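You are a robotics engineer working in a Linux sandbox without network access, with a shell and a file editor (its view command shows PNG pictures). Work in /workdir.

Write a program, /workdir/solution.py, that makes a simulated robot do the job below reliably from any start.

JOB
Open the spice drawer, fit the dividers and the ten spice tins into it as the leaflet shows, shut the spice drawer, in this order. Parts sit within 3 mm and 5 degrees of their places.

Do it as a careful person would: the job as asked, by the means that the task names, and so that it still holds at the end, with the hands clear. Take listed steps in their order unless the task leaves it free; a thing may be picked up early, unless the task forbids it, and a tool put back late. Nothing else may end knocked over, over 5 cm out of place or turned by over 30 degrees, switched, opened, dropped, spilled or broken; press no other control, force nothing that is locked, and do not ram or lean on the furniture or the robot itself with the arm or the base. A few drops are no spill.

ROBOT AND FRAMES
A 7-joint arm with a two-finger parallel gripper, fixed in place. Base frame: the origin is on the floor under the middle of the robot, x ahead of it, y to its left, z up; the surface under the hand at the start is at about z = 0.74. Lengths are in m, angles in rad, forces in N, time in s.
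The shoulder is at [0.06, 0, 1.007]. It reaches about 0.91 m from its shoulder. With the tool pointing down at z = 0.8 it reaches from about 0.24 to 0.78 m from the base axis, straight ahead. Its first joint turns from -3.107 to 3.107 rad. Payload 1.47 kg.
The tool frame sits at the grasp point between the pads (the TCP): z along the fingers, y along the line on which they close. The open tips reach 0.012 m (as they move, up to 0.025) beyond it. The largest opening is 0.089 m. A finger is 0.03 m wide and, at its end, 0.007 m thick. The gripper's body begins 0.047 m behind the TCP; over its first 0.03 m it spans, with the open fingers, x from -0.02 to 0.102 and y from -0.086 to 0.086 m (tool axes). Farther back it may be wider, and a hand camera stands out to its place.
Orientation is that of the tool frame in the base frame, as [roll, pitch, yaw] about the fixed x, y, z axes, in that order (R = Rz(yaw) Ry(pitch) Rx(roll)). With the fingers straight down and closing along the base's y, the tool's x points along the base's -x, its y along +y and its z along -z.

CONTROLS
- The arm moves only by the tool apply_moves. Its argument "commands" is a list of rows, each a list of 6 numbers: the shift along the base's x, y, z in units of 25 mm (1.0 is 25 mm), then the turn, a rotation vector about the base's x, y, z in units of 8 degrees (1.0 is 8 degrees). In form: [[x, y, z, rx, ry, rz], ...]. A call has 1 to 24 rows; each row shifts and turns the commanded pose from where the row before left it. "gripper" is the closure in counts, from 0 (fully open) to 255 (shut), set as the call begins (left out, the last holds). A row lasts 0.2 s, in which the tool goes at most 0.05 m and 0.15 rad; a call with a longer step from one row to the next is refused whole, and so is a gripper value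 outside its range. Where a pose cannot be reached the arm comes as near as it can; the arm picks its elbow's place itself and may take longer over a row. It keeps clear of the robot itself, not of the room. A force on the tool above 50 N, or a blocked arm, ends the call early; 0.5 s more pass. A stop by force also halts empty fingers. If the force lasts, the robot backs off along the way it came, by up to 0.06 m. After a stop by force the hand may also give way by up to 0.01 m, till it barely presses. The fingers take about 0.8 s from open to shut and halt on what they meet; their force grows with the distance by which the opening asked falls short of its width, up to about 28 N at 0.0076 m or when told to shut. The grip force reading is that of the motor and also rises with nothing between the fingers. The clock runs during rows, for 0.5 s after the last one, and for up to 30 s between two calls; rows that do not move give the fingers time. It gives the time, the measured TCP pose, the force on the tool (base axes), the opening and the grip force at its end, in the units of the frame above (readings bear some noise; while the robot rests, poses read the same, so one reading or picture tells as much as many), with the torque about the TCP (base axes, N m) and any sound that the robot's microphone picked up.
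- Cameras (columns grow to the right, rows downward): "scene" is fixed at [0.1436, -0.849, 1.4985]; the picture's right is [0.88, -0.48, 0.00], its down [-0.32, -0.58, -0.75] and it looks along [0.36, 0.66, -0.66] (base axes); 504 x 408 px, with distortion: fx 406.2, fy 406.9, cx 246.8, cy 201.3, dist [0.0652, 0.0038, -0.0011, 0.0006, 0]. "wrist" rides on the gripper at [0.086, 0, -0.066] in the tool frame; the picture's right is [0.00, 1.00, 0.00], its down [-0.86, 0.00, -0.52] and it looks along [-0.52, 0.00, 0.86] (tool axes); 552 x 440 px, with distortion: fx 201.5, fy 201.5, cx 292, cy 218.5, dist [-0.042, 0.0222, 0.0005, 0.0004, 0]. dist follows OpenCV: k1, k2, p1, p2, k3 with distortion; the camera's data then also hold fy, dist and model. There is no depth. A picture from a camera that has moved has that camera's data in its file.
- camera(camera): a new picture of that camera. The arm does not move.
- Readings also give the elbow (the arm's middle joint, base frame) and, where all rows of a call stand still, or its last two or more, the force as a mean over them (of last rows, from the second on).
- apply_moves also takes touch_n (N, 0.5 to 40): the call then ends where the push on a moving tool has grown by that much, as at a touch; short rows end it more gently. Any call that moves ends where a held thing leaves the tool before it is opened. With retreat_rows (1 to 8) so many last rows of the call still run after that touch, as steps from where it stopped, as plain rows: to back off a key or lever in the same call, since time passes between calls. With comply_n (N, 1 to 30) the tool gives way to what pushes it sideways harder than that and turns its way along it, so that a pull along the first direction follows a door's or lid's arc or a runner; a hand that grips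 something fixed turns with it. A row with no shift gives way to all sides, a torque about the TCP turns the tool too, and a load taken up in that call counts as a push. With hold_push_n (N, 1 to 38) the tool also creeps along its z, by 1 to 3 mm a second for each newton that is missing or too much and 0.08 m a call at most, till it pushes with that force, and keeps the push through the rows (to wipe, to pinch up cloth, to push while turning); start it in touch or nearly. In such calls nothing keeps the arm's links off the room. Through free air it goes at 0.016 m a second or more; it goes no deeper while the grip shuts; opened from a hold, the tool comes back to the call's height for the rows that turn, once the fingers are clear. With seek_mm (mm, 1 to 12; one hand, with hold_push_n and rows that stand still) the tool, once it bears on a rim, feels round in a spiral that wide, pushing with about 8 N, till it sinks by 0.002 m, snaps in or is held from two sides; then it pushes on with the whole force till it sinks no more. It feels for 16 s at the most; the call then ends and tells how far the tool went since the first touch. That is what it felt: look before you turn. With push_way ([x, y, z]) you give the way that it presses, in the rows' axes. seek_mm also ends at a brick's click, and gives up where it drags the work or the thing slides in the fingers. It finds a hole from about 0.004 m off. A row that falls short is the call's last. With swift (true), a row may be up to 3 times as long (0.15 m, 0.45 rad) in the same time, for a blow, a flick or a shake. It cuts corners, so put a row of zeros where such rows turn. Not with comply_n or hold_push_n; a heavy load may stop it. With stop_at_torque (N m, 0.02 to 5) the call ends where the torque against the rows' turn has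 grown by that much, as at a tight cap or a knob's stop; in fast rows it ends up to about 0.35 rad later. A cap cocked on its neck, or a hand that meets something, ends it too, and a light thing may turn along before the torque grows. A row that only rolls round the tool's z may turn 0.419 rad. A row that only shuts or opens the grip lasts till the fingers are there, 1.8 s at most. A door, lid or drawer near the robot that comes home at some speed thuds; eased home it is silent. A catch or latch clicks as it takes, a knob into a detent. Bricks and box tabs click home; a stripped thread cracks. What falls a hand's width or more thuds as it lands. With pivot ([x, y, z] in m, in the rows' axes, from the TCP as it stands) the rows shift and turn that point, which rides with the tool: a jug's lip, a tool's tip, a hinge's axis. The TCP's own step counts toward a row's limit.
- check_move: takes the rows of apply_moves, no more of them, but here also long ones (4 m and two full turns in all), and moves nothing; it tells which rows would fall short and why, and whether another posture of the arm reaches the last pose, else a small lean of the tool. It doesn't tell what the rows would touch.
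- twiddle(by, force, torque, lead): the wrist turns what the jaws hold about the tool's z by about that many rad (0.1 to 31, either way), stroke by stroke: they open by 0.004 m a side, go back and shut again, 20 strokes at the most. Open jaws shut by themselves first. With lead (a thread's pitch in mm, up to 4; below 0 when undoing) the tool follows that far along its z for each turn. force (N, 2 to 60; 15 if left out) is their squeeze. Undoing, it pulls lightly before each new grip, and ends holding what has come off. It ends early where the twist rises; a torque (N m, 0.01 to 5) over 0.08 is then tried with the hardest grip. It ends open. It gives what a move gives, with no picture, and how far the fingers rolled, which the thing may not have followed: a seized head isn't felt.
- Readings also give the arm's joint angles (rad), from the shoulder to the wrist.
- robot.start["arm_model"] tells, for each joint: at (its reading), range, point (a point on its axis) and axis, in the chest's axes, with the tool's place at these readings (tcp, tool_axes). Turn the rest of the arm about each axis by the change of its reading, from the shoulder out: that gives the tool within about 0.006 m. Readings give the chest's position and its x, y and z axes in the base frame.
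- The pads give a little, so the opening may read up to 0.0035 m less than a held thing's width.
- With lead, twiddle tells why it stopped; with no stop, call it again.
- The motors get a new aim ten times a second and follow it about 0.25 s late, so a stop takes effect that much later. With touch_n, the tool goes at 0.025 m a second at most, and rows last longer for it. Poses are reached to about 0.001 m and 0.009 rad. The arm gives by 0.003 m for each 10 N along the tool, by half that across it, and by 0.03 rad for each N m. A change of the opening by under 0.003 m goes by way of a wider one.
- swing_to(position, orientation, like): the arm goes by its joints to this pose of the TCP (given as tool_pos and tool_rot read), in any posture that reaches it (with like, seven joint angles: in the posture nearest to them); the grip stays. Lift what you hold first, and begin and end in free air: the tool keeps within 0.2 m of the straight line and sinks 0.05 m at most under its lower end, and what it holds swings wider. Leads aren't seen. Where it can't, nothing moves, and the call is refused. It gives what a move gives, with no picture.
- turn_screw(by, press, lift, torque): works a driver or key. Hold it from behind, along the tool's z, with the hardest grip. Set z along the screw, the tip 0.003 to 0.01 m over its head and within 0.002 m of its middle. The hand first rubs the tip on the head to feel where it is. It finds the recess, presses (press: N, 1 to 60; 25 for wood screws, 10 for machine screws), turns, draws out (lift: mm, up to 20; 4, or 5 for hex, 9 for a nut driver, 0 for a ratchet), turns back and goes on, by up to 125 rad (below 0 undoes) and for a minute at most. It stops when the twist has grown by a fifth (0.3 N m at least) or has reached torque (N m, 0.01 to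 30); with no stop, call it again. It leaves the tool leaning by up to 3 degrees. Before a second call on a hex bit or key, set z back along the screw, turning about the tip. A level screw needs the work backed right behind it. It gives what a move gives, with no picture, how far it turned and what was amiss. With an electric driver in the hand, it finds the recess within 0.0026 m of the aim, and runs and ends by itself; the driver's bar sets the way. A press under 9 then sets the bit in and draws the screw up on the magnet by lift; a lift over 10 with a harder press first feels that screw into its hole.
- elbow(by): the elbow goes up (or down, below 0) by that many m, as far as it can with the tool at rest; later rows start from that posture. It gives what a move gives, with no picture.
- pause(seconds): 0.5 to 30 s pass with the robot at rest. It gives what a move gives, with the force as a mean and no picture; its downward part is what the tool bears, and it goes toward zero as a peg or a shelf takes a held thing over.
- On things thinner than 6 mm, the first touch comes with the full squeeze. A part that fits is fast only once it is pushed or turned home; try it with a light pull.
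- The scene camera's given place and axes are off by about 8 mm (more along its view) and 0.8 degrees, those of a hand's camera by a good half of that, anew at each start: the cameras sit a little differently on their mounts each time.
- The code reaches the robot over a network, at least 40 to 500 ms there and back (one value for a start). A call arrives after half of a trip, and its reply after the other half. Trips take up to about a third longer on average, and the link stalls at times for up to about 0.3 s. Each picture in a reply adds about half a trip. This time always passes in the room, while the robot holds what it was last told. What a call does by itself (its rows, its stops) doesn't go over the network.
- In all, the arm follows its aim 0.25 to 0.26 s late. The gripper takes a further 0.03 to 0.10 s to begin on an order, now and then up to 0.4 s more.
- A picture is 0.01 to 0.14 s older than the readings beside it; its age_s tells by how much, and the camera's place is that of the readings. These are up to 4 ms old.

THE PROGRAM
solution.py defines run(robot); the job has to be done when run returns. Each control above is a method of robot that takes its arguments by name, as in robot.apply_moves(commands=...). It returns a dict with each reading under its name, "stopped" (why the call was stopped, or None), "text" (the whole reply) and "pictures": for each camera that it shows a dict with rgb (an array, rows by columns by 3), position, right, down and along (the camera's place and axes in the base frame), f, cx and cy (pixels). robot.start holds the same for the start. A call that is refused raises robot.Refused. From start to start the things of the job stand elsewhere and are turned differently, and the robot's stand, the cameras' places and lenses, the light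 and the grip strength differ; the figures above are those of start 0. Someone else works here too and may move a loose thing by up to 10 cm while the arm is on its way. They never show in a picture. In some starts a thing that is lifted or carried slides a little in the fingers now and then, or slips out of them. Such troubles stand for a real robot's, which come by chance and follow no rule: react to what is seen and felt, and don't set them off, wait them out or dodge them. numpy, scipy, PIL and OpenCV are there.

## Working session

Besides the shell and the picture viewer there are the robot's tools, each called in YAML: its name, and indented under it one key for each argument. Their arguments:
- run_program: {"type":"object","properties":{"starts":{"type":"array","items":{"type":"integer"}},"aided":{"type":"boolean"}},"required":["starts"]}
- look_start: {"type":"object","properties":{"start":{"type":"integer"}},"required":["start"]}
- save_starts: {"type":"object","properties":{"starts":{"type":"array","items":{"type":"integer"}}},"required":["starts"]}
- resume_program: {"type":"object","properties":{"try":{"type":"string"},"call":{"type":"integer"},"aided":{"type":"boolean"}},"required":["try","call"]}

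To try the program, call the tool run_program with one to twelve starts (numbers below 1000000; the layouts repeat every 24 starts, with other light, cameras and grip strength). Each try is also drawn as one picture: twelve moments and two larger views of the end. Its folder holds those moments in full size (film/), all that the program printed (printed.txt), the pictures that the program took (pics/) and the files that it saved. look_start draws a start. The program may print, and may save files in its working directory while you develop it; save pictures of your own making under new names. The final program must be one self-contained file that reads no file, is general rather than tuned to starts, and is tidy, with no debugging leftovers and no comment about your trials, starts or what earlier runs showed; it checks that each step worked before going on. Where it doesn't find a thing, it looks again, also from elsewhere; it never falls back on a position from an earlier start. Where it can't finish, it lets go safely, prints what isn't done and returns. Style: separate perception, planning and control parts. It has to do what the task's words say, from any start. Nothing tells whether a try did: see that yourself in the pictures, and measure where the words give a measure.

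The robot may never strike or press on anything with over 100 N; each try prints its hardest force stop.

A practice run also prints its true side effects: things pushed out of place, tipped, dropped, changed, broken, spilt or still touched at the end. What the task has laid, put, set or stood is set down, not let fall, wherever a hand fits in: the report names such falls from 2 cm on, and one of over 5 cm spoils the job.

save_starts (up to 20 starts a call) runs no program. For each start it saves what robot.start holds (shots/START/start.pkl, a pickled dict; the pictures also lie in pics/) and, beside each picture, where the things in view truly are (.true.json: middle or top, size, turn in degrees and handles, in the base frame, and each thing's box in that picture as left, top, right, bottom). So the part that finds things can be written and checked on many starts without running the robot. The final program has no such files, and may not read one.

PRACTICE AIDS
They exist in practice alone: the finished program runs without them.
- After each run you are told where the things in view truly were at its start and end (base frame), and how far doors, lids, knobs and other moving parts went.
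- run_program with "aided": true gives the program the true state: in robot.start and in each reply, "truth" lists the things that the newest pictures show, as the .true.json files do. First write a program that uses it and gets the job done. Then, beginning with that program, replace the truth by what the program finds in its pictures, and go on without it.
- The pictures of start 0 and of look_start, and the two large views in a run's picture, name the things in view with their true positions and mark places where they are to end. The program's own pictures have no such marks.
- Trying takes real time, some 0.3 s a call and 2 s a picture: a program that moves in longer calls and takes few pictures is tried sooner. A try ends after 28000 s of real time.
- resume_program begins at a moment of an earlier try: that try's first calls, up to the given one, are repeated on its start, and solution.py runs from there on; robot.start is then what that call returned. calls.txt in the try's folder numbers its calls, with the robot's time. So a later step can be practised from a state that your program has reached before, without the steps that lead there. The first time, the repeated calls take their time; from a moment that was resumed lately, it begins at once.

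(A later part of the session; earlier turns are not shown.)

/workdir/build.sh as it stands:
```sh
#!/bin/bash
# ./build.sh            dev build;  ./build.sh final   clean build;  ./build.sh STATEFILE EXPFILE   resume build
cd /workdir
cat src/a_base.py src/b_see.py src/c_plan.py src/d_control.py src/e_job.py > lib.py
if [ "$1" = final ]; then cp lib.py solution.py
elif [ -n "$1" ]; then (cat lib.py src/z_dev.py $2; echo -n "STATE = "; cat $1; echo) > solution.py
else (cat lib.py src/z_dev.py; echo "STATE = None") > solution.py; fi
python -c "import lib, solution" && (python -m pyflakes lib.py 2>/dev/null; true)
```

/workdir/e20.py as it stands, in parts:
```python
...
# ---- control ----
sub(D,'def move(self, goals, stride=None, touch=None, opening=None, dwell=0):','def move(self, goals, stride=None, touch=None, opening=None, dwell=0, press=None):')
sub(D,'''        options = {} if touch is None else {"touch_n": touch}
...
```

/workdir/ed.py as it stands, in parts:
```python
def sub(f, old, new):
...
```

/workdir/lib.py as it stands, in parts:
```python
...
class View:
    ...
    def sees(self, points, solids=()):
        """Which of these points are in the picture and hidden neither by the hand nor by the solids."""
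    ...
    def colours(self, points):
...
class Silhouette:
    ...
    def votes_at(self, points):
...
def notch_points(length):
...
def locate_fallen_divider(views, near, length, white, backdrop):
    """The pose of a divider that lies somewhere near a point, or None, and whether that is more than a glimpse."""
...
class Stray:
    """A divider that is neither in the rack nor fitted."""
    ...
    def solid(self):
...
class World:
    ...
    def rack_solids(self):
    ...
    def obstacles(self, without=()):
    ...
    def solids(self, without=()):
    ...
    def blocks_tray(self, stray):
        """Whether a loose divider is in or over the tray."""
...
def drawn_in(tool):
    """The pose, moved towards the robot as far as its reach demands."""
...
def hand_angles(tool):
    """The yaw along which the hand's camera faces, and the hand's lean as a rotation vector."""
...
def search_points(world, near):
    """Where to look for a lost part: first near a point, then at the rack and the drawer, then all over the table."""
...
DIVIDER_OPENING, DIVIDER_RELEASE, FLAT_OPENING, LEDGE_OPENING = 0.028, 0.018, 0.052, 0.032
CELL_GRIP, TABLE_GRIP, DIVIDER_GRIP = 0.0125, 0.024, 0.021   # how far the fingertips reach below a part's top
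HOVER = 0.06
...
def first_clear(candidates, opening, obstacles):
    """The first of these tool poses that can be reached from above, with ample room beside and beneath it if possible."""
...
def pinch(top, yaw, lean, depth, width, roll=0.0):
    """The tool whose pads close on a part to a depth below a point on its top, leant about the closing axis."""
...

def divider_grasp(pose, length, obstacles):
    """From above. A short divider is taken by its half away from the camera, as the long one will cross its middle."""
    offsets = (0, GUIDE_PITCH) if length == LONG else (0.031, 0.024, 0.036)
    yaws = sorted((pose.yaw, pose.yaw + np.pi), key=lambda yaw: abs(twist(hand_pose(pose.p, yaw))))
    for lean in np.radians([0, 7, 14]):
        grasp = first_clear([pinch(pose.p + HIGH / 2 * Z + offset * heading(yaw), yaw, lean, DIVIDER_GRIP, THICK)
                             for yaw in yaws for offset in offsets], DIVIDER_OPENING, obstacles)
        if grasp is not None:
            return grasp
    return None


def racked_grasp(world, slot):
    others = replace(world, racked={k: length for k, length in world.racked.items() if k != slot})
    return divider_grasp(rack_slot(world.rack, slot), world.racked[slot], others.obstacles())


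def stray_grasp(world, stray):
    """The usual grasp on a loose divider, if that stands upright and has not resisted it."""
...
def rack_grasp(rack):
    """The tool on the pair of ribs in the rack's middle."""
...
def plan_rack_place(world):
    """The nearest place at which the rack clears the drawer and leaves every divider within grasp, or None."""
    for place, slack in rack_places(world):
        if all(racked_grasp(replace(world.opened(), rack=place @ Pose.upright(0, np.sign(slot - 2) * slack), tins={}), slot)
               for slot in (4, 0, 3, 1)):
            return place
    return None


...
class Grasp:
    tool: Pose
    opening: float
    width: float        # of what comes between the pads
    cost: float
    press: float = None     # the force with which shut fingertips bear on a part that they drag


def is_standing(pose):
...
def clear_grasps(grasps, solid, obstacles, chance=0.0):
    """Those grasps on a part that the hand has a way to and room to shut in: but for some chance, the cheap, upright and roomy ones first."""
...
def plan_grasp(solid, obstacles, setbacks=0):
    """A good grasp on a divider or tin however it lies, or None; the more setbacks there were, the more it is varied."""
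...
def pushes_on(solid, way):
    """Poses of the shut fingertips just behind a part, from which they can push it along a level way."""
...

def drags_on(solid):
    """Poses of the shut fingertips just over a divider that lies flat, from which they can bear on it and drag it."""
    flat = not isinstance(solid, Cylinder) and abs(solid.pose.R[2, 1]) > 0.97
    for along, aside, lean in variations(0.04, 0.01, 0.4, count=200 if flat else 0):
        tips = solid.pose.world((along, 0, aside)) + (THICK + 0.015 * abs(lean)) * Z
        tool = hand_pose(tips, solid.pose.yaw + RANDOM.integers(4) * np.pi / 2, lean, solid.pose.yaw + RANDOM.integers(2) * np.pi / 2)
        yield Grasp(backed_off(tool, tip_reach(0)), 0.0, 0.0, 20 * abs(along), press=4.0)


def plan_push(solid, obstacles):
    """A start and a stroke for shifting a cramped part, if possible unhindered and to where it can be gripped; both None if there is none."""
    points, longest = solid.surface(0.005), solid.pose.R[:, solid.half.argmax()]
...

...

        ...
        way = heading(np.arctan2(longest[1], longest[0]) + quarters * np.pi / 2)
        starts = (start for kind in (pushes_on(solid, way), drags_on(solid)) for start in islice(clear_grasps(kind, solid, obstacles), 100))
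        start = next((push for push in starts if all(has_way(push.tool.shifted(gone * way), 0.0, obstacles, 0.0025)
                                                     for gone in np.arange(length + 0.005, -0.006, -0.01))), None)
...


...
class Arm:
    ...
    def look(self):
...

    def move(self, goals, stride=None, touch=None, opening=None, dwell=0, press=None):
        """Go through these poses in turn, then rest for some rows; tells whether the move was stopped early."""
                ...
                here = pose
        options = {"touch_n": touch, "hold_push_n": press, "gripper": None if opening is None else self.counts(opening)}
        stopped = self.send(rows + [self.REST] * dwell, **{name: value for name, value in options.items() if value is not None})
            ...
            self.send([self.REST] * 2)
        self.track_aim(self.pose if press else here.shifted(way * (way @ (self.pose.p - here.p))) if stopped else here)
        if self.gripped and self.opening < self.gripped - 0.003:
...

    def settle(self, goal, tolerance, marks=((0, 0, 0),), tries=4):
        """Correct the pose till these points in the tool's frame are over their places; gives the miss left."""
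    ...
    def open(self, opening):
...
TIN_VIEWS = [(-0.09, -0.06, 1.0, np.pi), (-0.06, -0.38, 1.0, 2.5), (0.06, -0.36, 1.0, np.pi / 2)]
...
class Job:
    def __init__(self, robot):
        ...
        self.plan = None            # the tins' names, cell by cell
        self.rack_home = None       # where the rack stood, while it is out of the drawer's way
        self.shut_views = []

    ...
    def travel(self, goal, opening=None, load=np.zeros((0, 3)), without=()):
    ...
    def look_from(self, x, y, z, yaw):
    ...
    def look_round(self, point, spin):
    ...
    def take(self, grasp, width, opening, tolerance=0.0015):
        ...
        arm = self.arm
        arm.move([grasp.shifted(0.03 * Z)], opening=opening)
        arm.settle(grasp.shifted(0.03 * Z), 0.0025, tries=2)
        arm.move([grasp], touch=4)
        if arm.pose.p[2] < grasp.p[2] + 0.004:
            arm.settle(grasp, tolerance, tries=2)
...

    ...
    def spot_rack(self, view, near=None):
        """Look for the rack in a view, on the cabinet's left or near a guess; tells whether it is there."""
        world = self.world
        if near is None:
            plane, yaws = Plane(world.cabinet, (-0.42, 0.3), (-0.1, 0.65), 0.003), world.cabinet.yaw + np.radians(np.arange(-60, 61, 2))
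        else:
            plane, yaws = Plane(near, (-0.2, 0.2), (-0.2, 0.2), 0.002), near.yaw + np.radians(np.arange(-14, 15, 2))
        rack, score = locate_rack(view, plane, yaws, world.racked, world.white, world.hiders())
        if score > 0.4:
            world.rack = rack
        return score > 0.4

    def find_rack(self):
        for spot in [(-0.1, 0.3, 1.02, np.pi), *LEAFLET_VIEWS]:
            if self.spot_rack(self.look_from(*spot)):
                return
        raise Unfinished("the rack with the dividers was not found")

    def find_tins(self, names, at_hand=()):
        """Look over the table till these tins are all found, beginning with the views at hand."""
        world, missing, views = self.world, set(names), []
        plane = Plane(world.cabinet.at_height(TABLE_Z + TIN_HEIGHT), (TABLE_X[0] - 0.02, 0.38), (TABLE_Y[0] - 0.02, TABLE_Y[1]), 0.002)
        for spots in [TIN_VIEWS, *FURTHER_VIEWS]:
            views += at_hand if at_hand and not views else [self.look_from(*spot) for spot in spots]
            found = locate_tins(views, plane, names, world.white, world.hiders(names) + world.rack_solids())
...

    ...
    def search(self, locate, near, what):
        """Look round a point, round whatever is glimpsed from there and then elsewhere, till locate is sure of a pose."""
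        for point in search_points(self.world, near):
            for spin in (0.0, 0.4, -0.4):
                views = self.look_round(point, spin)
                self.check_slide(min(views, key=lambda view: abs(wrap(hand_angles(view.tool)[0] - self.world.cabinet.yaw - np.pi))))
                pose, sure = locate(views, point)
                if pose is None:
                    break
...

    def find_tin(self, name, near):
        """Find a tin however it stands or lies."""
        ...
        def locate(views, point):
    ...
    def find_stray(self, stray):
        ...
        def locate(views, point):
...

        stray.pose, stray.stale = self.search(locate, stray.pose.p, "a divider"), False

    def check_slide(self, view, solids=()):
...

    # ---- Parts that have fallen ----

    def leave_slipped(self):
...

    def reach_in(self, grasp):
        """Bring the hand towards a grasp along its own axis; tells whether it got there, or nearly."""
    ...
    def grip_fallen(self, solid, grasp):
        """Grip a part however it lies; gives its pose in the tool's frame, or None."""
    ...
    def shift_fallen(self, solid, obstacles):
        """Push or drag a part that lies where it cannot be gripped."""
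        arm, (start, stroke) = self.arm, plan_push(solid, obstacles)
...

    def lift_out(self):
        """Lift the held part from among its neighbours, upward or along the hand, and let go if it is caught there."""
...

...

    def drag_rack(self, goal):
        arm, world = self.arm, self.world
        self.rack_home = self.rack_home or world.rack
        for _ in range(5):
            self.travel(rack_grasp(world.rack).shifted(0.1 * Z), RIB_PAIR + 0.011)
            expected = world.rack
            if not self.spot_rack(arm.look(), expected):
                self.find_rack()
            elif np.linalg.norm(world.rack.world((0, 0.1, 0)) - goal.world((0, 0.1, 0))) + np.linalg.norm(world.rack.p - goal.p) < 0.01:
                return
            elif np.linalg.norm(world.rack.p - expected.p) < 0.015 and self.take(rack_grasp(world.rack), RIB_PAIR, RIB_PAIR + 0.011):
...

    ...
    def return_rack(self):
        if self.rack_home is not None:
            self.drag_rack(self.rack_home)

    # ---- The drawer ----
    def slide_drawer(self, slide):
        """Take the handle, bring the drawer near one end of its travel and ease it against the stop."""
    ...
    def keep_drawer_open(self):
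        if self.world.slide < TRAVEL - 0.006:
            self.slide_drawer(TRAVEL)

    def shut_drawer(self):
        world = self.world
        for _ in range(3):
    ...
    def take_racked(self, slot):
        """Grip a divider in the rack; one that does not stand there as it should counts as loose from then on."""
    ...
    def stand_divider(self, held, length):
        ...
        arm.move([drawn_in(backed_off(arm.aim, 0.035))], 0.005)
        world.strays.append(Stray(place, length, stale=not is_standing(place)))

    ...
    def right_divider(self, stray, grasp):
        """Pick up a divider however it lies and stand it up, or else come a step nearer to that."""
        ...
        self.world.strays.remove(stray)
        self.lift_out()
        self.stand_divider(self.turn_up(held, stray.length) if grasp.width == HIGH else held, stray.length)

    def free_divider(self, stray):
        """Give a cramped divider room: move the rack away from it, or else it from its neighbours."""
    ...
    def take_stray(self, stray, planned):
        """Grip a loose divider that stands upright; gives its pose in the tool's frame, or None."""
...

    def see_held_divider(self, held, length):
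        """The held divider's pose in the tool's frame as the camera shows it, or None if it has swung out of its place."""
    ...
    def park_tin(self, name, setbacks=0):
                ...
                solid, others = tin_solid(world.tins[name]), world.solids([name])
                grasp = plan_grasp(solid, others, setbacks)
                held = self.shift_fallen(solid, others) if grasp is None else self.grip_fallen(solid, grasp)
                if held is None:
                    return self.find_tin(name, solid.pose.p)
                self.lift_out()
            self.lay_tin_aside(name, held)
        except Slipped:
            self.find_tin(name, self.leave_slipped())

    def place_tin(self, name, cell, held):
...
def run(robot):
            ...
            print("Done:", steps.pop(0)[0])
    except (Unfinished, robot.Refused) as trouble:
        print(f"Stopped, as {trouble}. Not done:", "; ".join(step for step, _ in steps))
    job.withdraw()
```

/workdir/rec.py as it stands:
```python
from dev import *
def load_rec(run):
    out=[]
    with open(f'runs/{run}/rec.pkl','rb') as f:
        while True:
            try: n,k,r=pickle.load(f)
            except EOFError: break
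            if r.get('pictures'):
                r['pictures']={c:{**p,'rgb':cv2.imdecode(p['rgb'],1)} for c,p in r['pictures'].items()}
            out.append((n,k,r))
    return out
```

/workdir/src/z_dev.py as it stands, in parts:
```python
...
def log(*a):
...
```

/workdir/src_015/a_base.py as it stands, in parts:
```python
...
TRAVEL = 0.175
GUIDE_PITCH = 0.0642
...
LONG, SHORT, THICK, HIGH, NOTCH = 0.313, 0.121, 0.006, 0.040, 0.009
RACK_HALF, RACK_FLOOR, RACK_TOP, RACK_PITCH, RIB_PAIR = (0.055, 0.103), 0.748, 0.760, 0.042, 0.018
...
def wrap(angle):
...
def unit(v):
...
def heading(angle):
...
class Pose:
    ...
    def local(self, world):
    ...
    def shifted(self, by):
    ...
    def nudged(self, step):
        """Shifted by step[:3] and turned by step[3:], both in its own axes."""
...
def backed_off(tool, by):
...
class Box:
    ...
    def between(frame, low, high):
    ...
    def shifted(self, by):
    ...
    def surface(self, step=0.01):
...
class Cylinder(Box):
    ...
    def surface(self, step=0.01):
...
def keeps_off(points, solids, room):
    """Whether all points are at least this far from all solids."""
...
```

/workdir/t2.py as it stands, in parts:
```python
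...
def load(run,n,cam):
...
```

```bash
cd /workdir && sed -n 1,140p src/b_see.py; echo ...; sed -n 348,374p src/b_see.py; echo ...; sed -n 450,692p src/b_see.py
```

```text
# ======================================================================================
# Perception: pictures
# ======================================================================================

class Camera:
    """A camera's error on its mount: a shift and a turn in its own axes."""

    def __init__(self):
        self.error = np.zeros(6)


class View:
    """One picture. A wrist picture also knows the tool's pose and where the hand blocks the sight."""

    def __init__(self, picture, camera, on_tool=None, opening=0.0):
        self.rgb = np.asarray(picture["rgb"], np.float32)
        self.camera = camera
        self.given = Pose(np.array(picture["position"], float),
                          Rotation.from_matrix(np.column_stack(
                              [picture[k] for k in ("right", "down", "along")])).as_matrix())
        self.focal = np.array([picture["f"], picture.get("fy", picture["f"])], float)
        self.centre = np.array([picture["cx"], picture["cy"]], float)
        self.dist = np.array(picture.get("dist", np.zeros(5)), float)
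        self.tool = None if on_tool is None else self.given @ on_tool.inverse()
        self.usable = np.zeros(self.rgb.shape[:2], np.uint8)
        self.usable[3:-3, 3:-3] = 1
        if self.tool is not None:
            self.mask_hand(opening)

    def mask_hand(self, opening):
        hand = np.zeros_like(self.usable)
        for solid in finger_solids(self.tool, opening):
            outline = cv2.convexHull(self.project(solid.corners()).astype(np.float32))
            cv2.fillConvexPoly(hand, np.round(outline).astype(np.int32), 1)
        hand[int(self.project(self.tool.world(BODY_RIM))[1]):] = 1
        margin = 7 if self.camera.error.any() else 21
        self.usable[cv2.dilate(hand, np.ones((margin, margin), np.uint8)) > 0] = 0

    def mixed(self, matrix):
        """The same view with its colour channels mixed."""
        other = copy(self)
        other.rgb = self.rgb @ matrix.astype(np.float32)
        return other

    def pose(self, error=None):
        return self.given.nudged(self.camera.error if error is None else error)

    @property
    def eye(self):
        return self.pose().p

    def project(self, points, error=None):
        q = self.pose(error).local(points)
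        x, y = np.moveaxis(q[..., :2] / np.maximum(q[..., 2:], 1e-3), -1, 0)
        r2 = np.minimum(x * x + y * y, 5.0)
        k1, k2, p1, p2, k3 = self.dist
        radial = 1 + r2 * (k1 + r2 * (k2 + r2 * k3))
        bent = np.stack([x * radial + 2 * p1 * x * y + p2 * (r2 + 2 * x * x),
                         y * radial + 2 * p2 * x * y + p1 * (r2 + 2 * y * y)], -1)
        return np.clip(bent * self.focal + self.centre, -1e4, 1e4)

    def rays(self):
        """The direction in which each pixel looks, row by row."""
        pixels = np.indices(self.usable.shape, np.float32)[::-1].reshape(2, -1).T
        flat = cv2.undistortPoints(((pixels - self.centre) / self.focal)[:, None], np.eye(3), self.dist)[:, 0]
        return unit(np.column_stack([flat, np.ones(len(flat))])) @ self.pose().R.T

    def pixel_numbers(self, points):
        columns, rows = np.round(self.project(points)).astype(int).T
        return np.ravel_multi_index((rows, columns), self.usable.shape, mode="clip")

    def sees(self, points, solids=()):
        """Which of these points are in the picture and hidden neither by the hand nor by the solids."""
        points = np.asarray(points, float)
        flat, eye = points.reshape(-1, 3), self.eye
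        seen = (self.usable.flat[self.pixel_numbers(flat)] > 0) & (self.pose().local(flat)[:, 2] > 0.01)
        for solid in solids:
            seen[seen] = ~solid.hides(eye, flat[seen])
        return seen.reshape(points.shape[:-1])

    def pick(self, pixels):
        pixels = np.asarray(pixels, np.float32)
        grid = pixels.reshape(-1, pixels.shape[-2], 2)
        values = cv2.remap(self.rgb, grid, None, cv2.INTER_CUBIC, borderMode=cv2.BORDER_REPLICATE)
        return values.reshape(pixels.shape[:-1] + (3,))

    def colours(self, points):
        return self.pick(self.project(points))


class Plane:
    """A grid on the xy plane of a frame, onto which pictures are rectified."""

    def __init__(self, frame, x_range, y_range, step):
        self.frame, self.step = frame, step
        x, y = np.meshgrid(np.arange(*x_range, step), np.arange(*y_range, step))
        self.points = frame.world(np.stack([x, y, np.zeros_like(x)], -1))

    def edge_field(self, view, solids=(), faint=0.02):
        """Edge directions as doubled angles (complex, of size 0 to 1), and where the view sees the plane."""
        seen = view.sees(self.points, solids)
        image = np.log(cv2.GaussianBlur(np.maximum(view.colours(self.points), 0), (0, 0), 0.8) + 25)
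        slope = (cv2.Sobel(image, -1, 1, 0) + 1j * cv2.Sobel(image, -1, 0, 1)) / 8
        directions = (slope ** 2).sum(-1) / ((np.abs(slope) ** 2).sum(-1) + faint ** 2)
        return directions * seen, seen

    def stamp(self, offsets, weights):
        """A correlation kernel with these weights at these xy offsets."""
        half = int(np.abs(offsets).max() / self.step) + 2
        kernel = np.zeros((2 * half + 1,) * 2, np.asarray(weights).dtype)
        columns, rows = (np.round(offsets[:, :2] / self.step).astype(int) + half).T
        np.add.at(kernel, (rows, columns), weights)
        return kernel / len(offsets)

    def mean_over(self, image, offsets):
        """At each grid point, the mean of the image over a pattern of offsets."""
        return correlate(image, self.stamp(offsets, np.ones(len(offsets))))

    def agreement(self, directions, offsets, normals):
        """At each grid point, how well the edges there follow an outline with these normal angles."""
        kernel = self.stamp(offsets, np.exp(2j * normals))
        return correlate(directions.real, kernel.real) + correlate(directions.imag, kernel.imag)

    def best_pose(self, yaws, score_turned):
        """The frame on the floor, and its score, at which a pattern turned by R scores best."""
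        best = (None, -np.inf)
        for yaw in yaws:
            score = score_turned(turn((yaw - self.frame.yaw) * Z))
            if score.max() > best[1]:
                best = (Pose.upright(*self.points.reshape(-1, 3)[score.argmax()][:2], 0, yaw), float(score.max()))
        return best

    def peaks(self, score, apart, least):
        """Local maxima as (score, point), the best first."""
        tops = (score == ndimage.maximum_filter(score, int(2 * apart / self.step) + 1)) & (score > least)
        return sorted(zip(score[tops], self.points[tops]), key=lambda peak: -peak[0])


def correlate(image, kernel):
...
                    lambda values, view: [*furniture_hiders(*state(values, view)), *solids], views[0].camera)
    return state(fit.values, None)[0], fit.values[3], fit


def measure_slide(view, cabinet, slide, solids=(), reaches=(5, 3, 2)):
    """How far the drawer stands out, given a guess within a few millimetres."""
    def outline(values, view):
        points, tangents = lines(furniture_outline(slide, cabinet.local(view.eye))[1], 0.005)
        across = np.abs(tangents[:, 1]) > 0.9
        return cabinet.world(points[across] + (slide - values[0]) * X), tangents[across] @ cabinet.R.T

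    fit = fit_edges([view], outline, [slide], [0.01], reaches,
                    lambda values, view: [*furniture_hiders(cabinet, values[0]), *solids])
    return fit.values[0], fit


def locate_drawer(view, cabinet, slide, solids):
    """How far the drawer stands out: about as far as expected, unless the view plainly shows it elsewhere; None if it shows neither."""
    value, fit = best_of([measure_slide(view, cabinet, slide + more, solids) for more in (0, -0.006, -0.012)])
    if fit.support < 0.9:
        fits = [measure_slide(view, cabinet, guess, solids) for guess in np.linspace(0, TRAVEL, 30)]
        elsewhere, other = max(fits, key=lambda pair: pair[1].support * pair[1].count)
        if other.support > max(0.78, fit.support + 0.12):
            value, fit = elsewhere, other
    return value if fit.support > 0.55 and fit.count > (110 if max(slide, value) > TRAVEL / 2 else 45) else None


...
# ======================================================================================
# Perception: dividers and their rack
# ======================================================================================

def woodiness(colours, white):
    """From 0 to 1, how much each colour looks like a divider's."""
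    red, green, blue = np.moveaxis(np.maximum(colours, 1) / white, -1, 0)
    return (np.clip((0.82 - blue / red) / 0.15, 0, 1) * np.clip((blue / red - 0.22) / 0.1, 0, 1)
            * np.clip((0.17 - np.abs(green / red - 0.8)) / 0.06, 0, 1) * np.clip((red - 0.25) / 0.15, 0, 1))


def search_rack(view, plane, filled, yaws, white, solids):
    """Find the rack by the dividers in its filled slots (slot: length). Gives its frame and a score up to 1."""
    upper, lower = (plane.points + (z - plane.frame.p[2]) * Z for z in (RACK_FLOOR + HIGH - 0.001, RACK_TOP + 0.004))
    wood = np.minimum(*(woodiness(view.colours(points), white) * view.sees(points, solids) for points in (upper, lower)))

    def pattern(slots, start, end, aside):
        return lines([((s * (length / 2 * start[0] + start[1]), (slot - 2) * RACK_PITCH + y, 0),
                       (s * (length / 2 * end[0] + end[1]), (slot - 2) * RACK_PITCH + y, 0))
                      for slot, length in slots.items() for s in (-1, 1) for y in aside], plane.step)[0]

    next_slots = {min(filled) - 1: SHORT, max(filled) + 1: SHORT}
    patterns = [(1.0, pattern(filled, (0, 0), (1, 0), (-0.0015, 0.0015))), (-0.4, pattern(filled, (0, 0), (1, 0), (-0.013, 0.013))),
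                (-0.4, pattern(filled, (1, 0.002), (1, 0.022), (0,))), (-0.4, pattern(next_slots, (0, 0), (1, 0), (0,)))]
    return plane.best_pose(yaws, lambda R: sum(weight * plane.mean_over(wood, offsets @ R.T) for weight, offsets in patterns))


def wood_view(view, white):
    """The view with wood made to stand out, and shadows played down."""
    red, _, blue = np.eye(3) * white.mean() / white
    return view.mixed(np.column_stack([1.5 * (red - blue), np.full(3, 0.07), np.zeros(3)]))


def divider_outline(length, eye):
    """A divider's outer edges as the eye sees them, and the near lips of the notches on top of the long one."""
    x, y, z = length / 2, THICK / 2, HIGH / 2
    notches = [(k - 1.5) * GUIDE_PITCH for k in range(4)] if length == LONG else []
    stops = [-x, *(at + s * NOTCH / 2 for at in notches for s in (-1, 1)), x]
    along = [((a + 0.001, s * y, z), (b - 0.001, s * y, z)) for a, b in zip(stops[::2], stops[1::2]) for s in (-1, 1)]
    upright = [((e * x, s * y, 0.002 - z), (e * x, s * y, z - 0.002)) for e in (-1, 1) for s in (-1, 1)]
    lips = [(at + np.sign(eye[0] - at) * NOTCH / 2, z) for at in notches]
    ends = [(e * x, -z if e * eye[0] > x else z) for e in (-1, 1)]
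    across = [((at, -0.5 * y, level), (at, 0.5 * y, level)) for at, level in lips + ends]
    return tuple(np.vstack(part) for part in zip(lines(along, 0.005), lines(upright, 0.005), lines(across, 0.0003)))


def fit_standing_divider(views, guess, length, solids):
    """Fit an upright divider whose height is known and whose place is known to a few millimetres."""
    fits = [fit_pose(views, guess.shifted(along * guess.R[:, 0]), partial(divider_outline, length), (0.004, 0.003, 0, 0, 0, 0.03),
                     (6, 4, 3, 2), solids, partial(divider_solid, length=length)) for along in (0, -0.006, 0.006)]
    return best_of(fits)


def rack_outline(eye):
    """The ends and top edges of the rack's ribs, and the rim of its base."""
    edges = [edge for slot in range(5) for s in (-1, 1) for edge in np.array(
        rectangle((-RACK_HALF[0], RACK_HALF[0]), 0.0027, RACK_TOP)) + ((slot - 2) * RACK_PITCH + s * (RIB_PAIR / 2 - 0.0027)) * Y]
    return lines(edges + rectangle((-RACK_HALF[0], RACK_HALF[0]), RACK_HALF[1], RACK_FLOOR), 0.004)


def search_bare_rack(view, plane, yaws, white, solids):
    """Find the rack as a black patch of its size. Gives its frame and a score up to 1."""
    points = plane.points + (RACK_FLOOR + 0.003 - plane.frame.p[2]) * Z
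    black = ((view.colours(points) / white).mean(-1) < 0.6) & view.sees(points, solids)
    inside = np.array(list(product(np.linspace(-1, 1, 23) * RACK_HALF[0], np.linspace(-1, 1, 43) * RACK_HALF[1], [0])))
    around = np.vstack([lines(rectangle((-RACK_HALF[0] - d, RACK_HALF[0] + d), RACK_HALF[1] + d, 0), plane.step)[0]
                        for d in (0.003, 0.007, 0.011)])
    return plane.best_pose(yaws, lambda R: plane.mean_over(black, inside @ R.T) - plane.mean_over(black, around @ R.T))


def locate_rack(view, plane, yaws, filled, white, solids):
    """The rack's frame, by its dividers if it holds any, and a score up to 1."""
    spread, reaches = (0.004, 0.004, 0, 0, 0, 0.03), (5, 3, 2, 2)
    if not filled:
        rough, score = search_bare_rack(view, plane, yaws, white, solids)
        return fit_pose([view], rough, rack_outline, spread, reaches, solids)[0], score

    def outline(eye):
        slots = [(rack_slot(Pose.upright(0, 0), slot).p, length) for slot, length in filled.items()]
        parts = [(divider_outline(length, eye - at), at) for at, length in slots]
        return np.vstack([points + at for (points, _), at in parts]), np.vstack([tangents for (_, tangents), _ in parts])

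    rough, score = search_rack(view, plane, filled, yaws, white, solids)
    return fit_pose([wood_view(view, white)], rough, outline, spread, reaches, solids)[0], score


# ======================================================================================
# Perception: parts that have fallen, and may lie any way
# ======================================================================================

class Silhouette:
    """A picture's votes, from -1 to 1, on whether each pixel shows a part that is not accounted for."""

    def __init__(self, view, likeness, background, lookalikes):
        self.view, self.eye, self.rays = view, view.eye, view.rays()
        behind, alike = (reduce(np.minimum, (solid.depth(self.eye, self.rays) for solid in solids)) for solids in (background, lookalikes))
        self.free = np.minimum(behind, alike)
        explained = ndimage.binary_dilation(((alike < behind) | np.isinf(behind)).reshape(likeness.shape), iterations=3)
        self.votes = (np.minimum(2 * likeness - 1, ~explained) * view.usable).ravel()

    def votes_at(self, points):
        pixels = self.view.pixel_numbers(points)
        return self.votes[pixels] * (np.linalg.norm(points - self.eye, axis=1) < self.free[pixels])

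    def cropped(self, solid, pixels):
        """Only the pixels that look at this solid, and no more than so many."""
        kept = np.flatnonzero((solid.depth(self.eye, self.rays) < np.inf) & (self.votes != 0))
        kept, part = np.random.default_rng(0).permutation(kept)[:pixels], copy(self)
        part.rays, part.free, part.votes = self.rays[kept], self.free[kept], self.votes[kept]
        return part

    def votes_for(self, solid):
        return self.votes[solid.depth(self.eye, self.rays) < self.free]


def visual_hull(silhouettes, near):
    """The points round a place that no picture votes against, and that two or more vote for."""
    floor = Plane(Pose.upright(*near[:2], TABLE_Z), (-0.3, 0.3), (-0.3, 0.3), 0.003).points.reshape(-1, 3)
    layers = []
    for height in np.arange(0.002, 0.17, 0.004):
        votes = np.array([silhouette.votes_at(floor + height * Z) for silhouette in silhouettes])
        layers.append(floor[(votes.min(0) > -0.35) & (votes.sum(0) > 1.5)] + height * Z)
    return np.vstack(layers)


def main_line(points, half_length, radius):
    """A frame whose x runs through the rod-shaped space of this size that holds most of the points."""
    pairs = points[np.random.default_rng(0).integers(len(points), size=(300, 2))]
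    best = np.zeros(len(points), bool)
    for start, end in pairs:
        offsets = points - (start + end) / 2
        along = offsets @ unit(end - start)
        inside = (np.abs(along) < 1.2 * half_length) & ((offsets ** 2).sum(1) - along ** 2 < radius ** 2)
        best = inside if inside.sum() > best.sum() else best
    middle = points[best].mean(0)
    axis = np.linalg.svd(points[best] - middle, full_matrices=False)[2][0]
    aside = unit(np.cross(Z, axis))
    return Pose(middle, np.column_stack([axis, aside, np.cross(axis, aside)]))


def climb(score, pose, steps, scales):
    """Shift and turn a pose by ever smaller steps while its score rises; gives the score and the pose."""
    best = score(pose)
    for scale in scales:
        before = -np.inf
        while best > before:
            before = best
            for step in np.vstack([steps, -steps]) * scale:
                best, pose = max((best, pose), (score(pose.nudged(step)), pose.nudged(step)), key=lambda pair: pair[0])
    return best, pose


def votes_near(silhouettes, solid_at, region, pixels):
    """A function that gives the votes for a solid at any pose within a region."""
    crops = [silhouette.cropped(region, pixels) for silhouette in silhouettes]
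    return lambda pose: np.concatenate([crop.votes_for(solid_at(pose)) for crop in crops])


def levelled(pose, axes):
    """The pose turned till the steepest of these of its axes stands vertical, if that takes only a little."""
    swing = min((turn_onto(s * pose.R[:, k], Z) for k in axes for s in (1, -1)), key=np.linalg.norm)
    return Pose(pose.p, turn(swing) @ pose.R) if np.linalg.norm(swing) < 0.13 else pose


def notch_points(length):
    spots, level = ([(k - 1.5) * GUIDE_PITCH for k in range(4)], 1) if length == LONG else ([0.0], -1)
    return np.array([(spot + x, 0, level * z) for spot in spots for x in (-0.0015, 0, 0.0015) for z in np.arange(0.004, 0.019, 0.002)])


def locate_fallen_divider(views, near, length, white, backdrop):
    """The pose of a divider that lies somewhere near a point, or None, and whether that is more than a glimpse."""
    silhouettes = [Silhouette(view, woodiness(cv2.GaussianBlur(view.rgb, (0, 0), 0.6), white), *backdrop) for view in views]
    hull = visual_hull(silhouettes, near)
    if len(hull) < 30:
        return None, False
    rough = main_line(hull, length / 2, HIGH * 0.6)
    votes = votes_near(silhouettes, partial(divider_solid, length=length), Box(rough, (0.8 * length, HIGH, HIGH)), 9000)
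    steps = np.diag([1, 1, 1, 2 / HIGH, 2 / length, 2 / length])
    _, pose = max((climb(lambda pose: votes(pose).sum(), rough.nudged((0, 0, 0, roll, 0, 0)), steps, (0.008, 0.004, 0.002, 0.001, 0.0005))
                   for roll in np.radians(np.arange(0, 180, 30))), key=lambda pair: pair[0])
    if votes(pose).sum() < 0.45 * max(len(votes(pose)), 300):
        return rough, False
    score, level = climb(lambda pose: votes(pose).sum(), levelled(pose, (1, 2)), steps[:3], (0.001, 0.0005))
    pose = level if score > 0.96 * votes(pose).sum() else pose
    return min((pose, pose.nudged((0, 0, 0, np.pi, 0, 0))), key=lambda way: np.mean(
        [silhouette.votes_at(way.world(notch_points(length))) for silhouette in silhouettes]) - 0.6 * way.R[2, 2]), True


def tin_likeness(colours, name):
    """From 0 to 1, how much each relative colour looks like a tin's, in light or in shade."""
    def hue(colour):
        return np.log((colour[..., ::2] + 0.02) / (colour[..., 1:2] + 0.02))

    colours, own = np.maximum(colours, 0.01), np.array(TIN_COLOURS[name])
    size, light = np.linalg.norm(hue(own)), colours.mean(-1) / own.mean()
    depth = np.clip(hue(colours) @ hue(own) / size, np.maximum(0.65 * size / np.maximum(light, 1) ** 1.5, 0.08), 1.3 * size)
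    miss = np.linalg.norm(hue(colours) - depth[..., None] * hue(own) / size, axis=-1) / (0.02 / colours.mean(-1) + 0.17 * depth)
    return np.clip(2.5 - 2 * miss, 0, 1) * np.clip(7 - light / 0.3, 0, 1) * np.clip(light / 0.2 - 1, 0, 1)


def lid_evidence(views, pose, name, white, solids):
    """How clearly the seam and the colour of the end that z points to mark it as the lid."""
    seams, ends = [0.0], []
    for view in views:
        eye, rim = pose.local(view.eye), circle(TIN_RADIUS - 0.0003)[0]
        rings = pose.world(rim + (TIN_HEIGHT / 2 - LID_HEIGHT + np.arange(-7, 8) * 0.0005)[:, None, None] * Z)
        shown = (unit(eye - rim) * unit(rim)).sum(1) * view.sees(rings[7], solids) > 0.45
        if shown.sum() > 3:
            light = np.median(np.log(view.colours(rings[:, shown]).mean(-1).clip(5)), 1)
            seams.append((light[4:-4] - np.maximum(light[:-8], light[8:])).max())
        end = pose.world(disc(0.75 * TIN_RADIUS) + TIN_HEIGHT / 2 * Z)
        if unit(eye - TIN_HEIGHT / 2 * Z)[2] > 0.25:
            ends += list(tin_likeness(view.colours(end) / white, name)[view.sees(end, solids)] - 0.4)
    return 5 * max(seams) + sum(ends) / (len(ends) + 20)


def locate_fallen_tin(views, near, name, white, backdrop, solids):
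    """The pose of a tin that stands or lies somewhere near a point, or None, and whether that is more than a glimpse."""
    silhouettes = [Silhouette(view, 0.3 + 0.7 * tin_likeness(cv2.GaussianBlur(view.rgb, (0, 0), 1.0) / white, name), *backdrop) for view in views]
    hull = visual_hull(silhouettes, near)
    if len(hull) < 30:
        return None, False
    rough = Pose.upright(*main_line(hull, TIN_HEIGHT / 2, TIN_RADIUS).p)
    votes = votes_near(silhouettes, tin_solid, Box(rough, [TIN_HEIGHT] * 3), 2000)
    around = [solid for solid in solids if solid.distance(rough.p) < TIN_HEIGHT]

    def score(pose):
        return votes(pose).sum() - 2e4 * max(0.02 - clearance(pose.p, around), 0)

    tilts = [0 * Z] + [tilt * heading(k * step) for tilt, step in ((0.8, np.pi / 2), (np.pi / 2, np.pi / 4)) for k in range(4)]
    matches = [climb(score, rough.nudged((0, 0, 0, *tilt)), np.diag([1, 1, 1, 40, 40, 0])[:5], (0.008, 0.004, 0.002)) for tilt in tilts]
    fits = [fit_pose(views, pose.nudged((0, 0, 0, flip, 0, 0)), tin_outline, (0.005, 0.005, 0.005, 0.2, 0.2, 0), (8, 6, 4, 3, 2, 2), solids)
            for _, pose in sorted(matches, key=lambda pair: -pair[0])[:6] for flip in (0, np.pi)]
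    pose, fit = max(fits, key=lambda pair: pair[1].support * pair[1].count / (pair[1].count + 40))
    way = max((pose, pose.nudged((0, 0, 0, np.pi, 0, 0))), key=lambda way: lid_evidence(views, way, name, white, solids) + 0.2 * way.R[2, 2])
    return levelled(way, (2,)), fit.support > 0.66 and fit.count > 100


# ======================================================================================
# Perception: the leaflet
# ======================================================================================

def read_plan(view, cabinet, white):
```

```bash
cd /workdir && cat ed.py && cat > e1.py <<'EOF'
from ed import *
between(B,'def notch_points(length):','def locate_fallen_divider(','''def notch_evidence(views, pose, length, solids):
    """How much the views speak for notches where this pose puts them, by the contrast along the divider's face and edge."""
    spots, level = (LONG_NOTCHES, 1) if length == LONG else ([0.0], -1)
    evidence = 0.0
    for view, spot in product(views, spots):
        eye = pose.local(view.eye)
        face = np.sign(eye[1]) * Y
        strips = [(face, [THICK / 2 * face + level * z * Z for z in (0.008, 0.011, 0.014, 0.017)]),
                  (level * Z, [y * Y + level * HIGH / 2 * Z for y in (-0.0012, 0, 0.0012)])]
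        for normal, strip in strips:
            points = pose.world(np.array(strip)[:, None] + (spot + np.arange(-18, 19) * 0.001)[:, None] * X)
            facing, seen = unit(eye - spot * X - strip[1]) @ normal, view.sees(points, solids).all(1)
            if facing > 0.15 and seen.any():
                profile = ndimage.uniform_filter1d(np.log(view.colours(points[seen]).clip(0) + 10).mean(0), 4, axis=0)
                before, at, after = profile[2:-22], profile[12:-12], profile[22:-2]
                contrast = np.linalg.norm(at - (before + after) / 2, axis=1) - np.linalg.norm(before - after, axis=1) / 2
                evidence += np.clip(contrast.max() / 0.2 - 1, -1, 1) * facing * seen.mean()
    return evidence


''')
sub(B,'''    return min((pose, pose.nudged((0, 0, 0, np.pi, 0, 0))), key=lambda way: np.mean(
        [silhouette.votes_at(way.world(notch_points(length))) for silhouette in silhouettes]) - 0.6 * way.R[2, 2]), True
''','''    ways = (pose, pose.nudged((0, 0, 0, np.pi, 0, 0)))
    return max(ways, key=lambda way: notch_evidence(views, way, length, sum(backdrop, [])) + 0.05 * way.R[2, 2]), True
''')
sub(B,"notches = [(k - 1.5) * GUIDE_PITCH for k in range(4)] if length == LONG else []","notches = LONG_NOTCHES if length == LONG else []")
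# no dragging
between(C,'def drags_on(solid):','def plan_push(','')
sub(C,"    press: float = None     # the force with which shut fingertips bear on a part that they drag\n","")
sub(C,"        starts = (start for kind in (pushes_on(solid, way), drags_on(solid)) for start in islice(clear_grasps(kind, solid, obstacles), 100))\n",
      "        starts = islice(clear_grasps(pushes_on(solid, way), solid, obstacles), 100)\n")
between(J,'''        """Push or drag a part''','''    def lift_out(''','''        """Push a part that lies where it cannot be gripped."""
        arm, (start, stroke) = self.arm, plan_push(solid, obstacles)
        if start is None:
            return
        if self.reach_in(start):
            arm.move([start.tool.shifted(stroke)], 0.003, touch=6)
            arm.move([arm.aim.shifted(-0.005 * unit(stroke))])
        arm.move([drawn_in(backed_off(arm.aim, HOVER))], arm.SLOW)

''')
sub(D,", dwell=0, press=None):",", dwell=0):")
sub(D,'"hold_push_n": press, ','')
sub(D,"self.pose if press else here.shifted","here.shifted")
# shallower grip
sub(C,'''    for lean in np.radians([0, 7, 14]):
        grasp = first_clear([pinch(pose.p + HIGH / 2 * Z + offset * heading(yaw), yaw, lean, DIVIDER_GRIP, THICK)''',
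'''    for depth, lean in product(depths, np.radians([0, 7, 14])):
        grasp = first_clear([pinch(pose.p + HIGH / 2 * Z + offset * heading(yaw), yaw, lean, depth, THICK)''')
sub(C,"def divider_grasp(pose, length, obstacles):","def divider_grasp(pose, length, obstacles, depths=(DIVIDER_GRIP, SHALLOW_GRIP)):")
sub(C,"def racked_grasp(world, slot):","def racked_grasp(world, slot, **options):")
sub(C,"world.racked[slot], others.obstacles())","world.racked[slot], others.obstacles(), **options)")
sub(C,'''np.sign(slot - 2) * slack), tins={}), slot)
               for slot in (4, 0, 3, 1)):''','''np.sign(slot - 2) * slack), tins={}), slot,
                            depths=[DIVIDER_GRIP]) for slot in (4, 0, 3, 1)):''')
sub(C,"CELL_GRIP, TABLE_GRIP, DIVIDER_GRIP = 0.0125, 0.024, 0.021   # how","CELL_GRIP, TABLE_GRIP, DIVIDER_GRIP, SHALLOW_GRIP = 0.0125, 0.024, 0.021, 0.015   # how")
# drawer looks
sub(J,'''        for point in search_points(self.world, near):
            for spin in (0.0, 0.4, -0.4):
                views = self.look_round(point, spin)
                self.check_slide(min(views, key=lambda view: abs(wrap(hand_angles(view.tool)[0] - self.world.cabinet.yaw - np.pi))))
                pose, sure = locate(views, point)
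''','''        if self.world.slide > 0.002:
            self.look_at_drawer()
        for point in search_points(self.world, near):
            for spin in (0.0, 0.4, -0.4):
                pose, sure = locate(self.look_round(point, spin), point)
''')
sub(J,'''    # ---- Parts that have fallen ----
''','''    def look_at_drawer(self):
        self.check_slide(self.look_from(-0.09, 0.0, 0.97, np.pi))

    # ---- Parts that have fallen ----
''')
sub(J,'''        if self.world.slide < TRAVEL - 0.006:
            self.slide_drawer(TRAVEL)
''','''        if self.world.slide < TRAVEL - 0.006:
            self.look_at_drawer()
        if self.world.slide < TRAVEL - 0.006:
            self.slide_drawer(TRAVEL)
''')
sub(J,'''        arm.move([grasp.shifted(0.03 * Z)], opening=opening)
        arm.settle(grasp.shifted(0.03 * Z), 0.0025, tries=2)
        arm.move([grasp], touch=4)
''','''        if not arm.move([grasp.shifted(0.03 * Z)], touch=8, opening=opening):
            arm.settle(grasp.shifted(0.03 * Z), 0.0025, tries=2)
            arm.move([grasp], touch=4)
''')
sub(J,"Stray(place, length, stale=not is_standing(place))","Stray(place, length, stale=True)")
# rack
sub(J,'''    def find_tins(self, names, at_hand=()):''','''    def look_at_rack(self):
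        """Look from above whether the rack is still near its place."""
        self.travel(rack_grasp(self.world.rack).shifted(0.1 * Z), RIB_PAIR + 0.011)
        return self.spot_rack(self.arm.look(), self.world.rack)

    def find_tins(self, names, at_hand=()):''')
sub(J,'''        stray.pose, stray.stale = self.search(''','''        if stray.setbacks and not keeps_off(stray.solid.surface(), self.world.rack_solids(), 0.03):
            self.look_at_rack()
        stray.pose, stray.stale = self.search(''')
sub(J,'''    def drag_rack(self, goal):
        arm, world = self.arm, self.world
        self.rack_home = self.rack_home or world.rack
        for _ in range(5):
            self.travel(rack_grasp(world.rack).shifted(0.1 * Z), RIB_PAIR + 0.011)
            expected = world.rack
            if not self.spot_rack(arm.look(), expected):
                self.find_rack()
            elif np.linalg.norm(world.rack.world((0, 0.1, 0)) - goal.world((0, 0.1, 0))) + np.linalg.norm(world.rack.p - goal.p) < 0.01:
''','''    def drag_rack(self, goal, tolerance=0.01):
        arm, world = self.arm, self.world
        for _ in range(5):
            expected = world.rack
            if not self.look_at_rack():
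                self.find_rack()
            elif np.linalg.norm(world.rack.world((0, 0.1, 0)) - goal.world((0, 0.1, 0))) + np.linalg.norm(world.rack.p - goal.p) < tolerance:
''')
sub(J,'''        if self.rack_home is not None:
            self.drag_rack(self.rack_home)
''','''        self.drag_rack(self.rack_home, 0.025)
''')
sub(J,"# where the rack stood, while it is out of the drawer's way","# where the rack stood at first")
sub(J,'''            self.find_rack()
        views = [self.look_from(*spot) for spot in TIN_VIEWS]''','''            self.find_rack()
        self.rack_home = self.world.rack
        views = [self.look_from(*spot) for spot in TIN_VIEWS]''')
sub(J,"except (Unfinished, robot.Refused) as trouble:\n        print(f\"Stopped, as {trouble}. Not done:\"","except Exception as trouble:\n        print(f\"Stopped: {trouble}. Not done:\"")
# fetch_divider without returning other steps' results
between(J,'''        world = self.world
        strays = [stray for stray in world.strays if stray.length == length]''','''    def see_held_divider''','''        world = self.world
        strays = [stray for stray in world.strays if stray.length == length]
        for stray in sorted(strays, key=lambda stray: not world.blocks_tray(stray)):
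            planned = stray_grasp(world, stray)
            if planned is not None:
                return self.take_stray(stray, planned)
            grasp = plan_grasp(stray.solid, world.solids([stray]), stray.setbacks)
            if grasp is not None:
                self.right_divider(stray, grasp)
                return None
            stray.stale = True
            if world.blocks_tray(stray):
                self.free_divider(stray)
                return None
        slots = [slot for slot in sorted(world.racked, reverse=True) if world.racked[slot] == length]
        free = [slot for slot in slots if racked_grasp(world, slot)]
        if free or not strays:
            return self.take_racked((free or slots)[0])
        self.free_divider(strays[0])
        return None

''')
between(J,'''                grasp = plan_grasp(solid, others, setbacks)
''','''                self.lift_out()
            self.lay_tin_aside''','''                grasp = plan_grasp(solid, others, setbacks)
                if grasp is None:
                    self.shift_fallen(solid, others)
                else:
                    held = self.grip_fallen(solid, grasp)
                if held is None:
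                    self.find_tin(name, solid.pose.p)
                    return
''')
EOF
python e1.py; grep -n "GUIDE_PITCH" src/a_base.py; sed -n 1,80p src/a_base.py
```

```text
def sub(f, old, new):
    s=open(f).read(); assert s.count(old)==1, (f, old[:80], s.count(old)); open(f,'w').write(s.replace(old,new))
def between(f, start, end, new):
    s=open(f).read(); assert s.count(start)==1, (f,start,s.count(start)); i=s.index(start); j=s.index(end,i+len(start)) if end else len(s); open(f,'w').write(s[:i]+new+s[j:])
A,B,C,D,J='src/a_base.py','src/b_see.py','src/c_plan.py','src/d_control.py','src/e_job.py'
32:GUIDE_PITCH = 0.0642
285:    return places + [(drawer @ Pose.upright(TRAY_MIDDLE, (1.5 - k) * GUIDE_PITCH, z, np.pi), SHORT) for k in range(4)]
292:    return drawer @ Pose.upright(TRAY_MIDDLE + from_middle * (1 - 2 * row), (2 - column) * GUIDE_PITCH,
"""Open the spice drawer, fit its dividers and ten tins as the leaflet shows, and shut it.

The file has five parts: measures of the parts, geometry, perception, planning and control, and
then the job that ties them together. Lengths are in m, angles in rad and forces in N.
"""
from copy import copy
from dataclasses import dataclass, field, replace
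from functools import lru_cache, partial, reduce
from itertools import islice, product

import cv2
import numpy as np
from scipy import ndimage
from scipy.optimize import linear_sum_assignment
from scipy.spatial.transform import Rotation

# ======================================================================================
# Measures of the parts
# ======================================================================================
# The cabinet's frame has its origin under the middle of the shut drawer's handle, x into the
# cabinet, y to the left and z as in the base frame.

TABLE_Z = 0.74
TABLE_X, TABLE_Y = (-0.265, 0.43), (-0.635, 0.63)
CABINET_X, CABINET_HALF, CABINET_TOP, BOARD = (0.040, 0.252), 0.2053, 0.854, 0.014
HANDLE_Z, HANDLE_HALF, HANDLE_RADIUS = 0.798, 0.129, 0.007
PANEL_X, PANEL_HALF, PANEL_Z = (0.0424, 0.0579), 0.1897, (0.747, 0.838)
TRAY_X, TRAY_HALF, TRAY_FLOOR, TRAY_TOP = (0.063, 0.186), 0.1575, 0.762, 0.8085
BACK_WALL, SIDE_WALL = 0.008, 0.0095
TRAY_MIDDLE = sum(TRAY_X) / 2
TRAVEL = 0.175
GUIDE_PITCH = 0.0642
LEAFLET_FOOT, LEAFLET_Y, LEAFLET_LEAN, LEAFLET_HEIGHT = 0.165, (0.22, 0.65), 0.546, 0.31
PLAN_PITCH = 0.0234

LONG, SHORT, THICK, HIGH, NOTCH = 0.313, 0.121, 0.006, 0.040, 0.009
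RACK_HALF, RACK_FLOOR, RACK_TOP, RACK_PITCH, RIB_PAIR = (0.055, 0.103), 0.748, 0.760, 0.042, 0.018
TIN_RADIUS, BODY_RADIUS, TIN_HEIGHT, LID_HEIGHT = 0.023, 0.0221, 0.060, 0.014

# Lid colours, as red, green and blue relative to the table's.
TIN_COLOURS = {
    "paprika": (0.85, 0.27, 0.27), "basil": (0.39, 0.65, 0.43), "salt": (1.11, 1.17, 1.25),
    "sumac": (0.51, 0.36, 0.80), "curry": (1.08, 0.96, 0.28), "poppy seed": (0.29, 0.47, 0.91),
    "turmeric": (1.08, 0.59, 0.30), "pepper": (0.28, 0.29, 0.33), "mint": (0.34, 0.73, 0.82),
    "cinnamon": (0.55, 0.40, 0.32),
}
GREY_TINS = ("salt", "pepper")

SHOULDER = np.array([0.06, 0.0, 1.007])
UPPER_ARM, FOREARM, WRIST_OFFSET, WRIST_TO_TCP = 0.2977, 0.3512, 0.076, 0.2467
FULL_OPENING = 0.089
BODY_RIM = (0.042, 0.0, -0.047)     # where the gripper's body cuts off the wrist camera's sight

# ======================================================================================
# Geometry
# ======================================================================================

X, Y, Z = np.eye(3)


def wrap(angle):
    return (angle + np.pi) % (2 * np.pi) - np.pi


def turn(vector):
    """The rotation matrix of a rotation vector."""
    return cv2.Rodrigues(np.asarray(vector, float))[0]


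def turn_vector(matrix):
    return Rotation.from_matrix(matrix).as_rotvec()


def unit(v):
    return v / (np.linalg.norm(v, axis=-1, keepdims=True) + 1e-12)


def turn_onto(start, goal):
    """The rotation vector of the shortest turn from one direction to another."""
    axis = np.cross(start, goal)
```

```bash
cd /workdir && python - <<'EOF'
from ed import *
sub(A,"GUIDE_PITCH = 0.0642\n","GUIDE_PITCH = 0.0642\nLONG_NOTCHES = [(k - 1.5) * GUIDE_PITCH for k in range(4)]\n")
EOF
./build.sh final && cat > t77.py <<'EOF'
from st import *
D=pickle.load(open('flip.pkl','rb'))
bad=0
for o in D:
    for v in o['views']: v.rgb=v.rgb.astype(np.float32)
    e=[notch_evidence(o['views'],p,o['length'],sum(o['backdrop'],[])) for p in (o['pose'],o['pose'].nudged((0,0,0,np.pi,0,0)))]
    if o['label'] and (e[0]-e[1])*o['label']<0.3: print(o['run'],o['n'],o['label'],e)
print(len(D))
EOF
python t77.py; cp -r src src_016
```

```text
015_start2 477 -1 [np.float64(2.5842099727633805), np.float64(-0.3758562867493131)]
155
```

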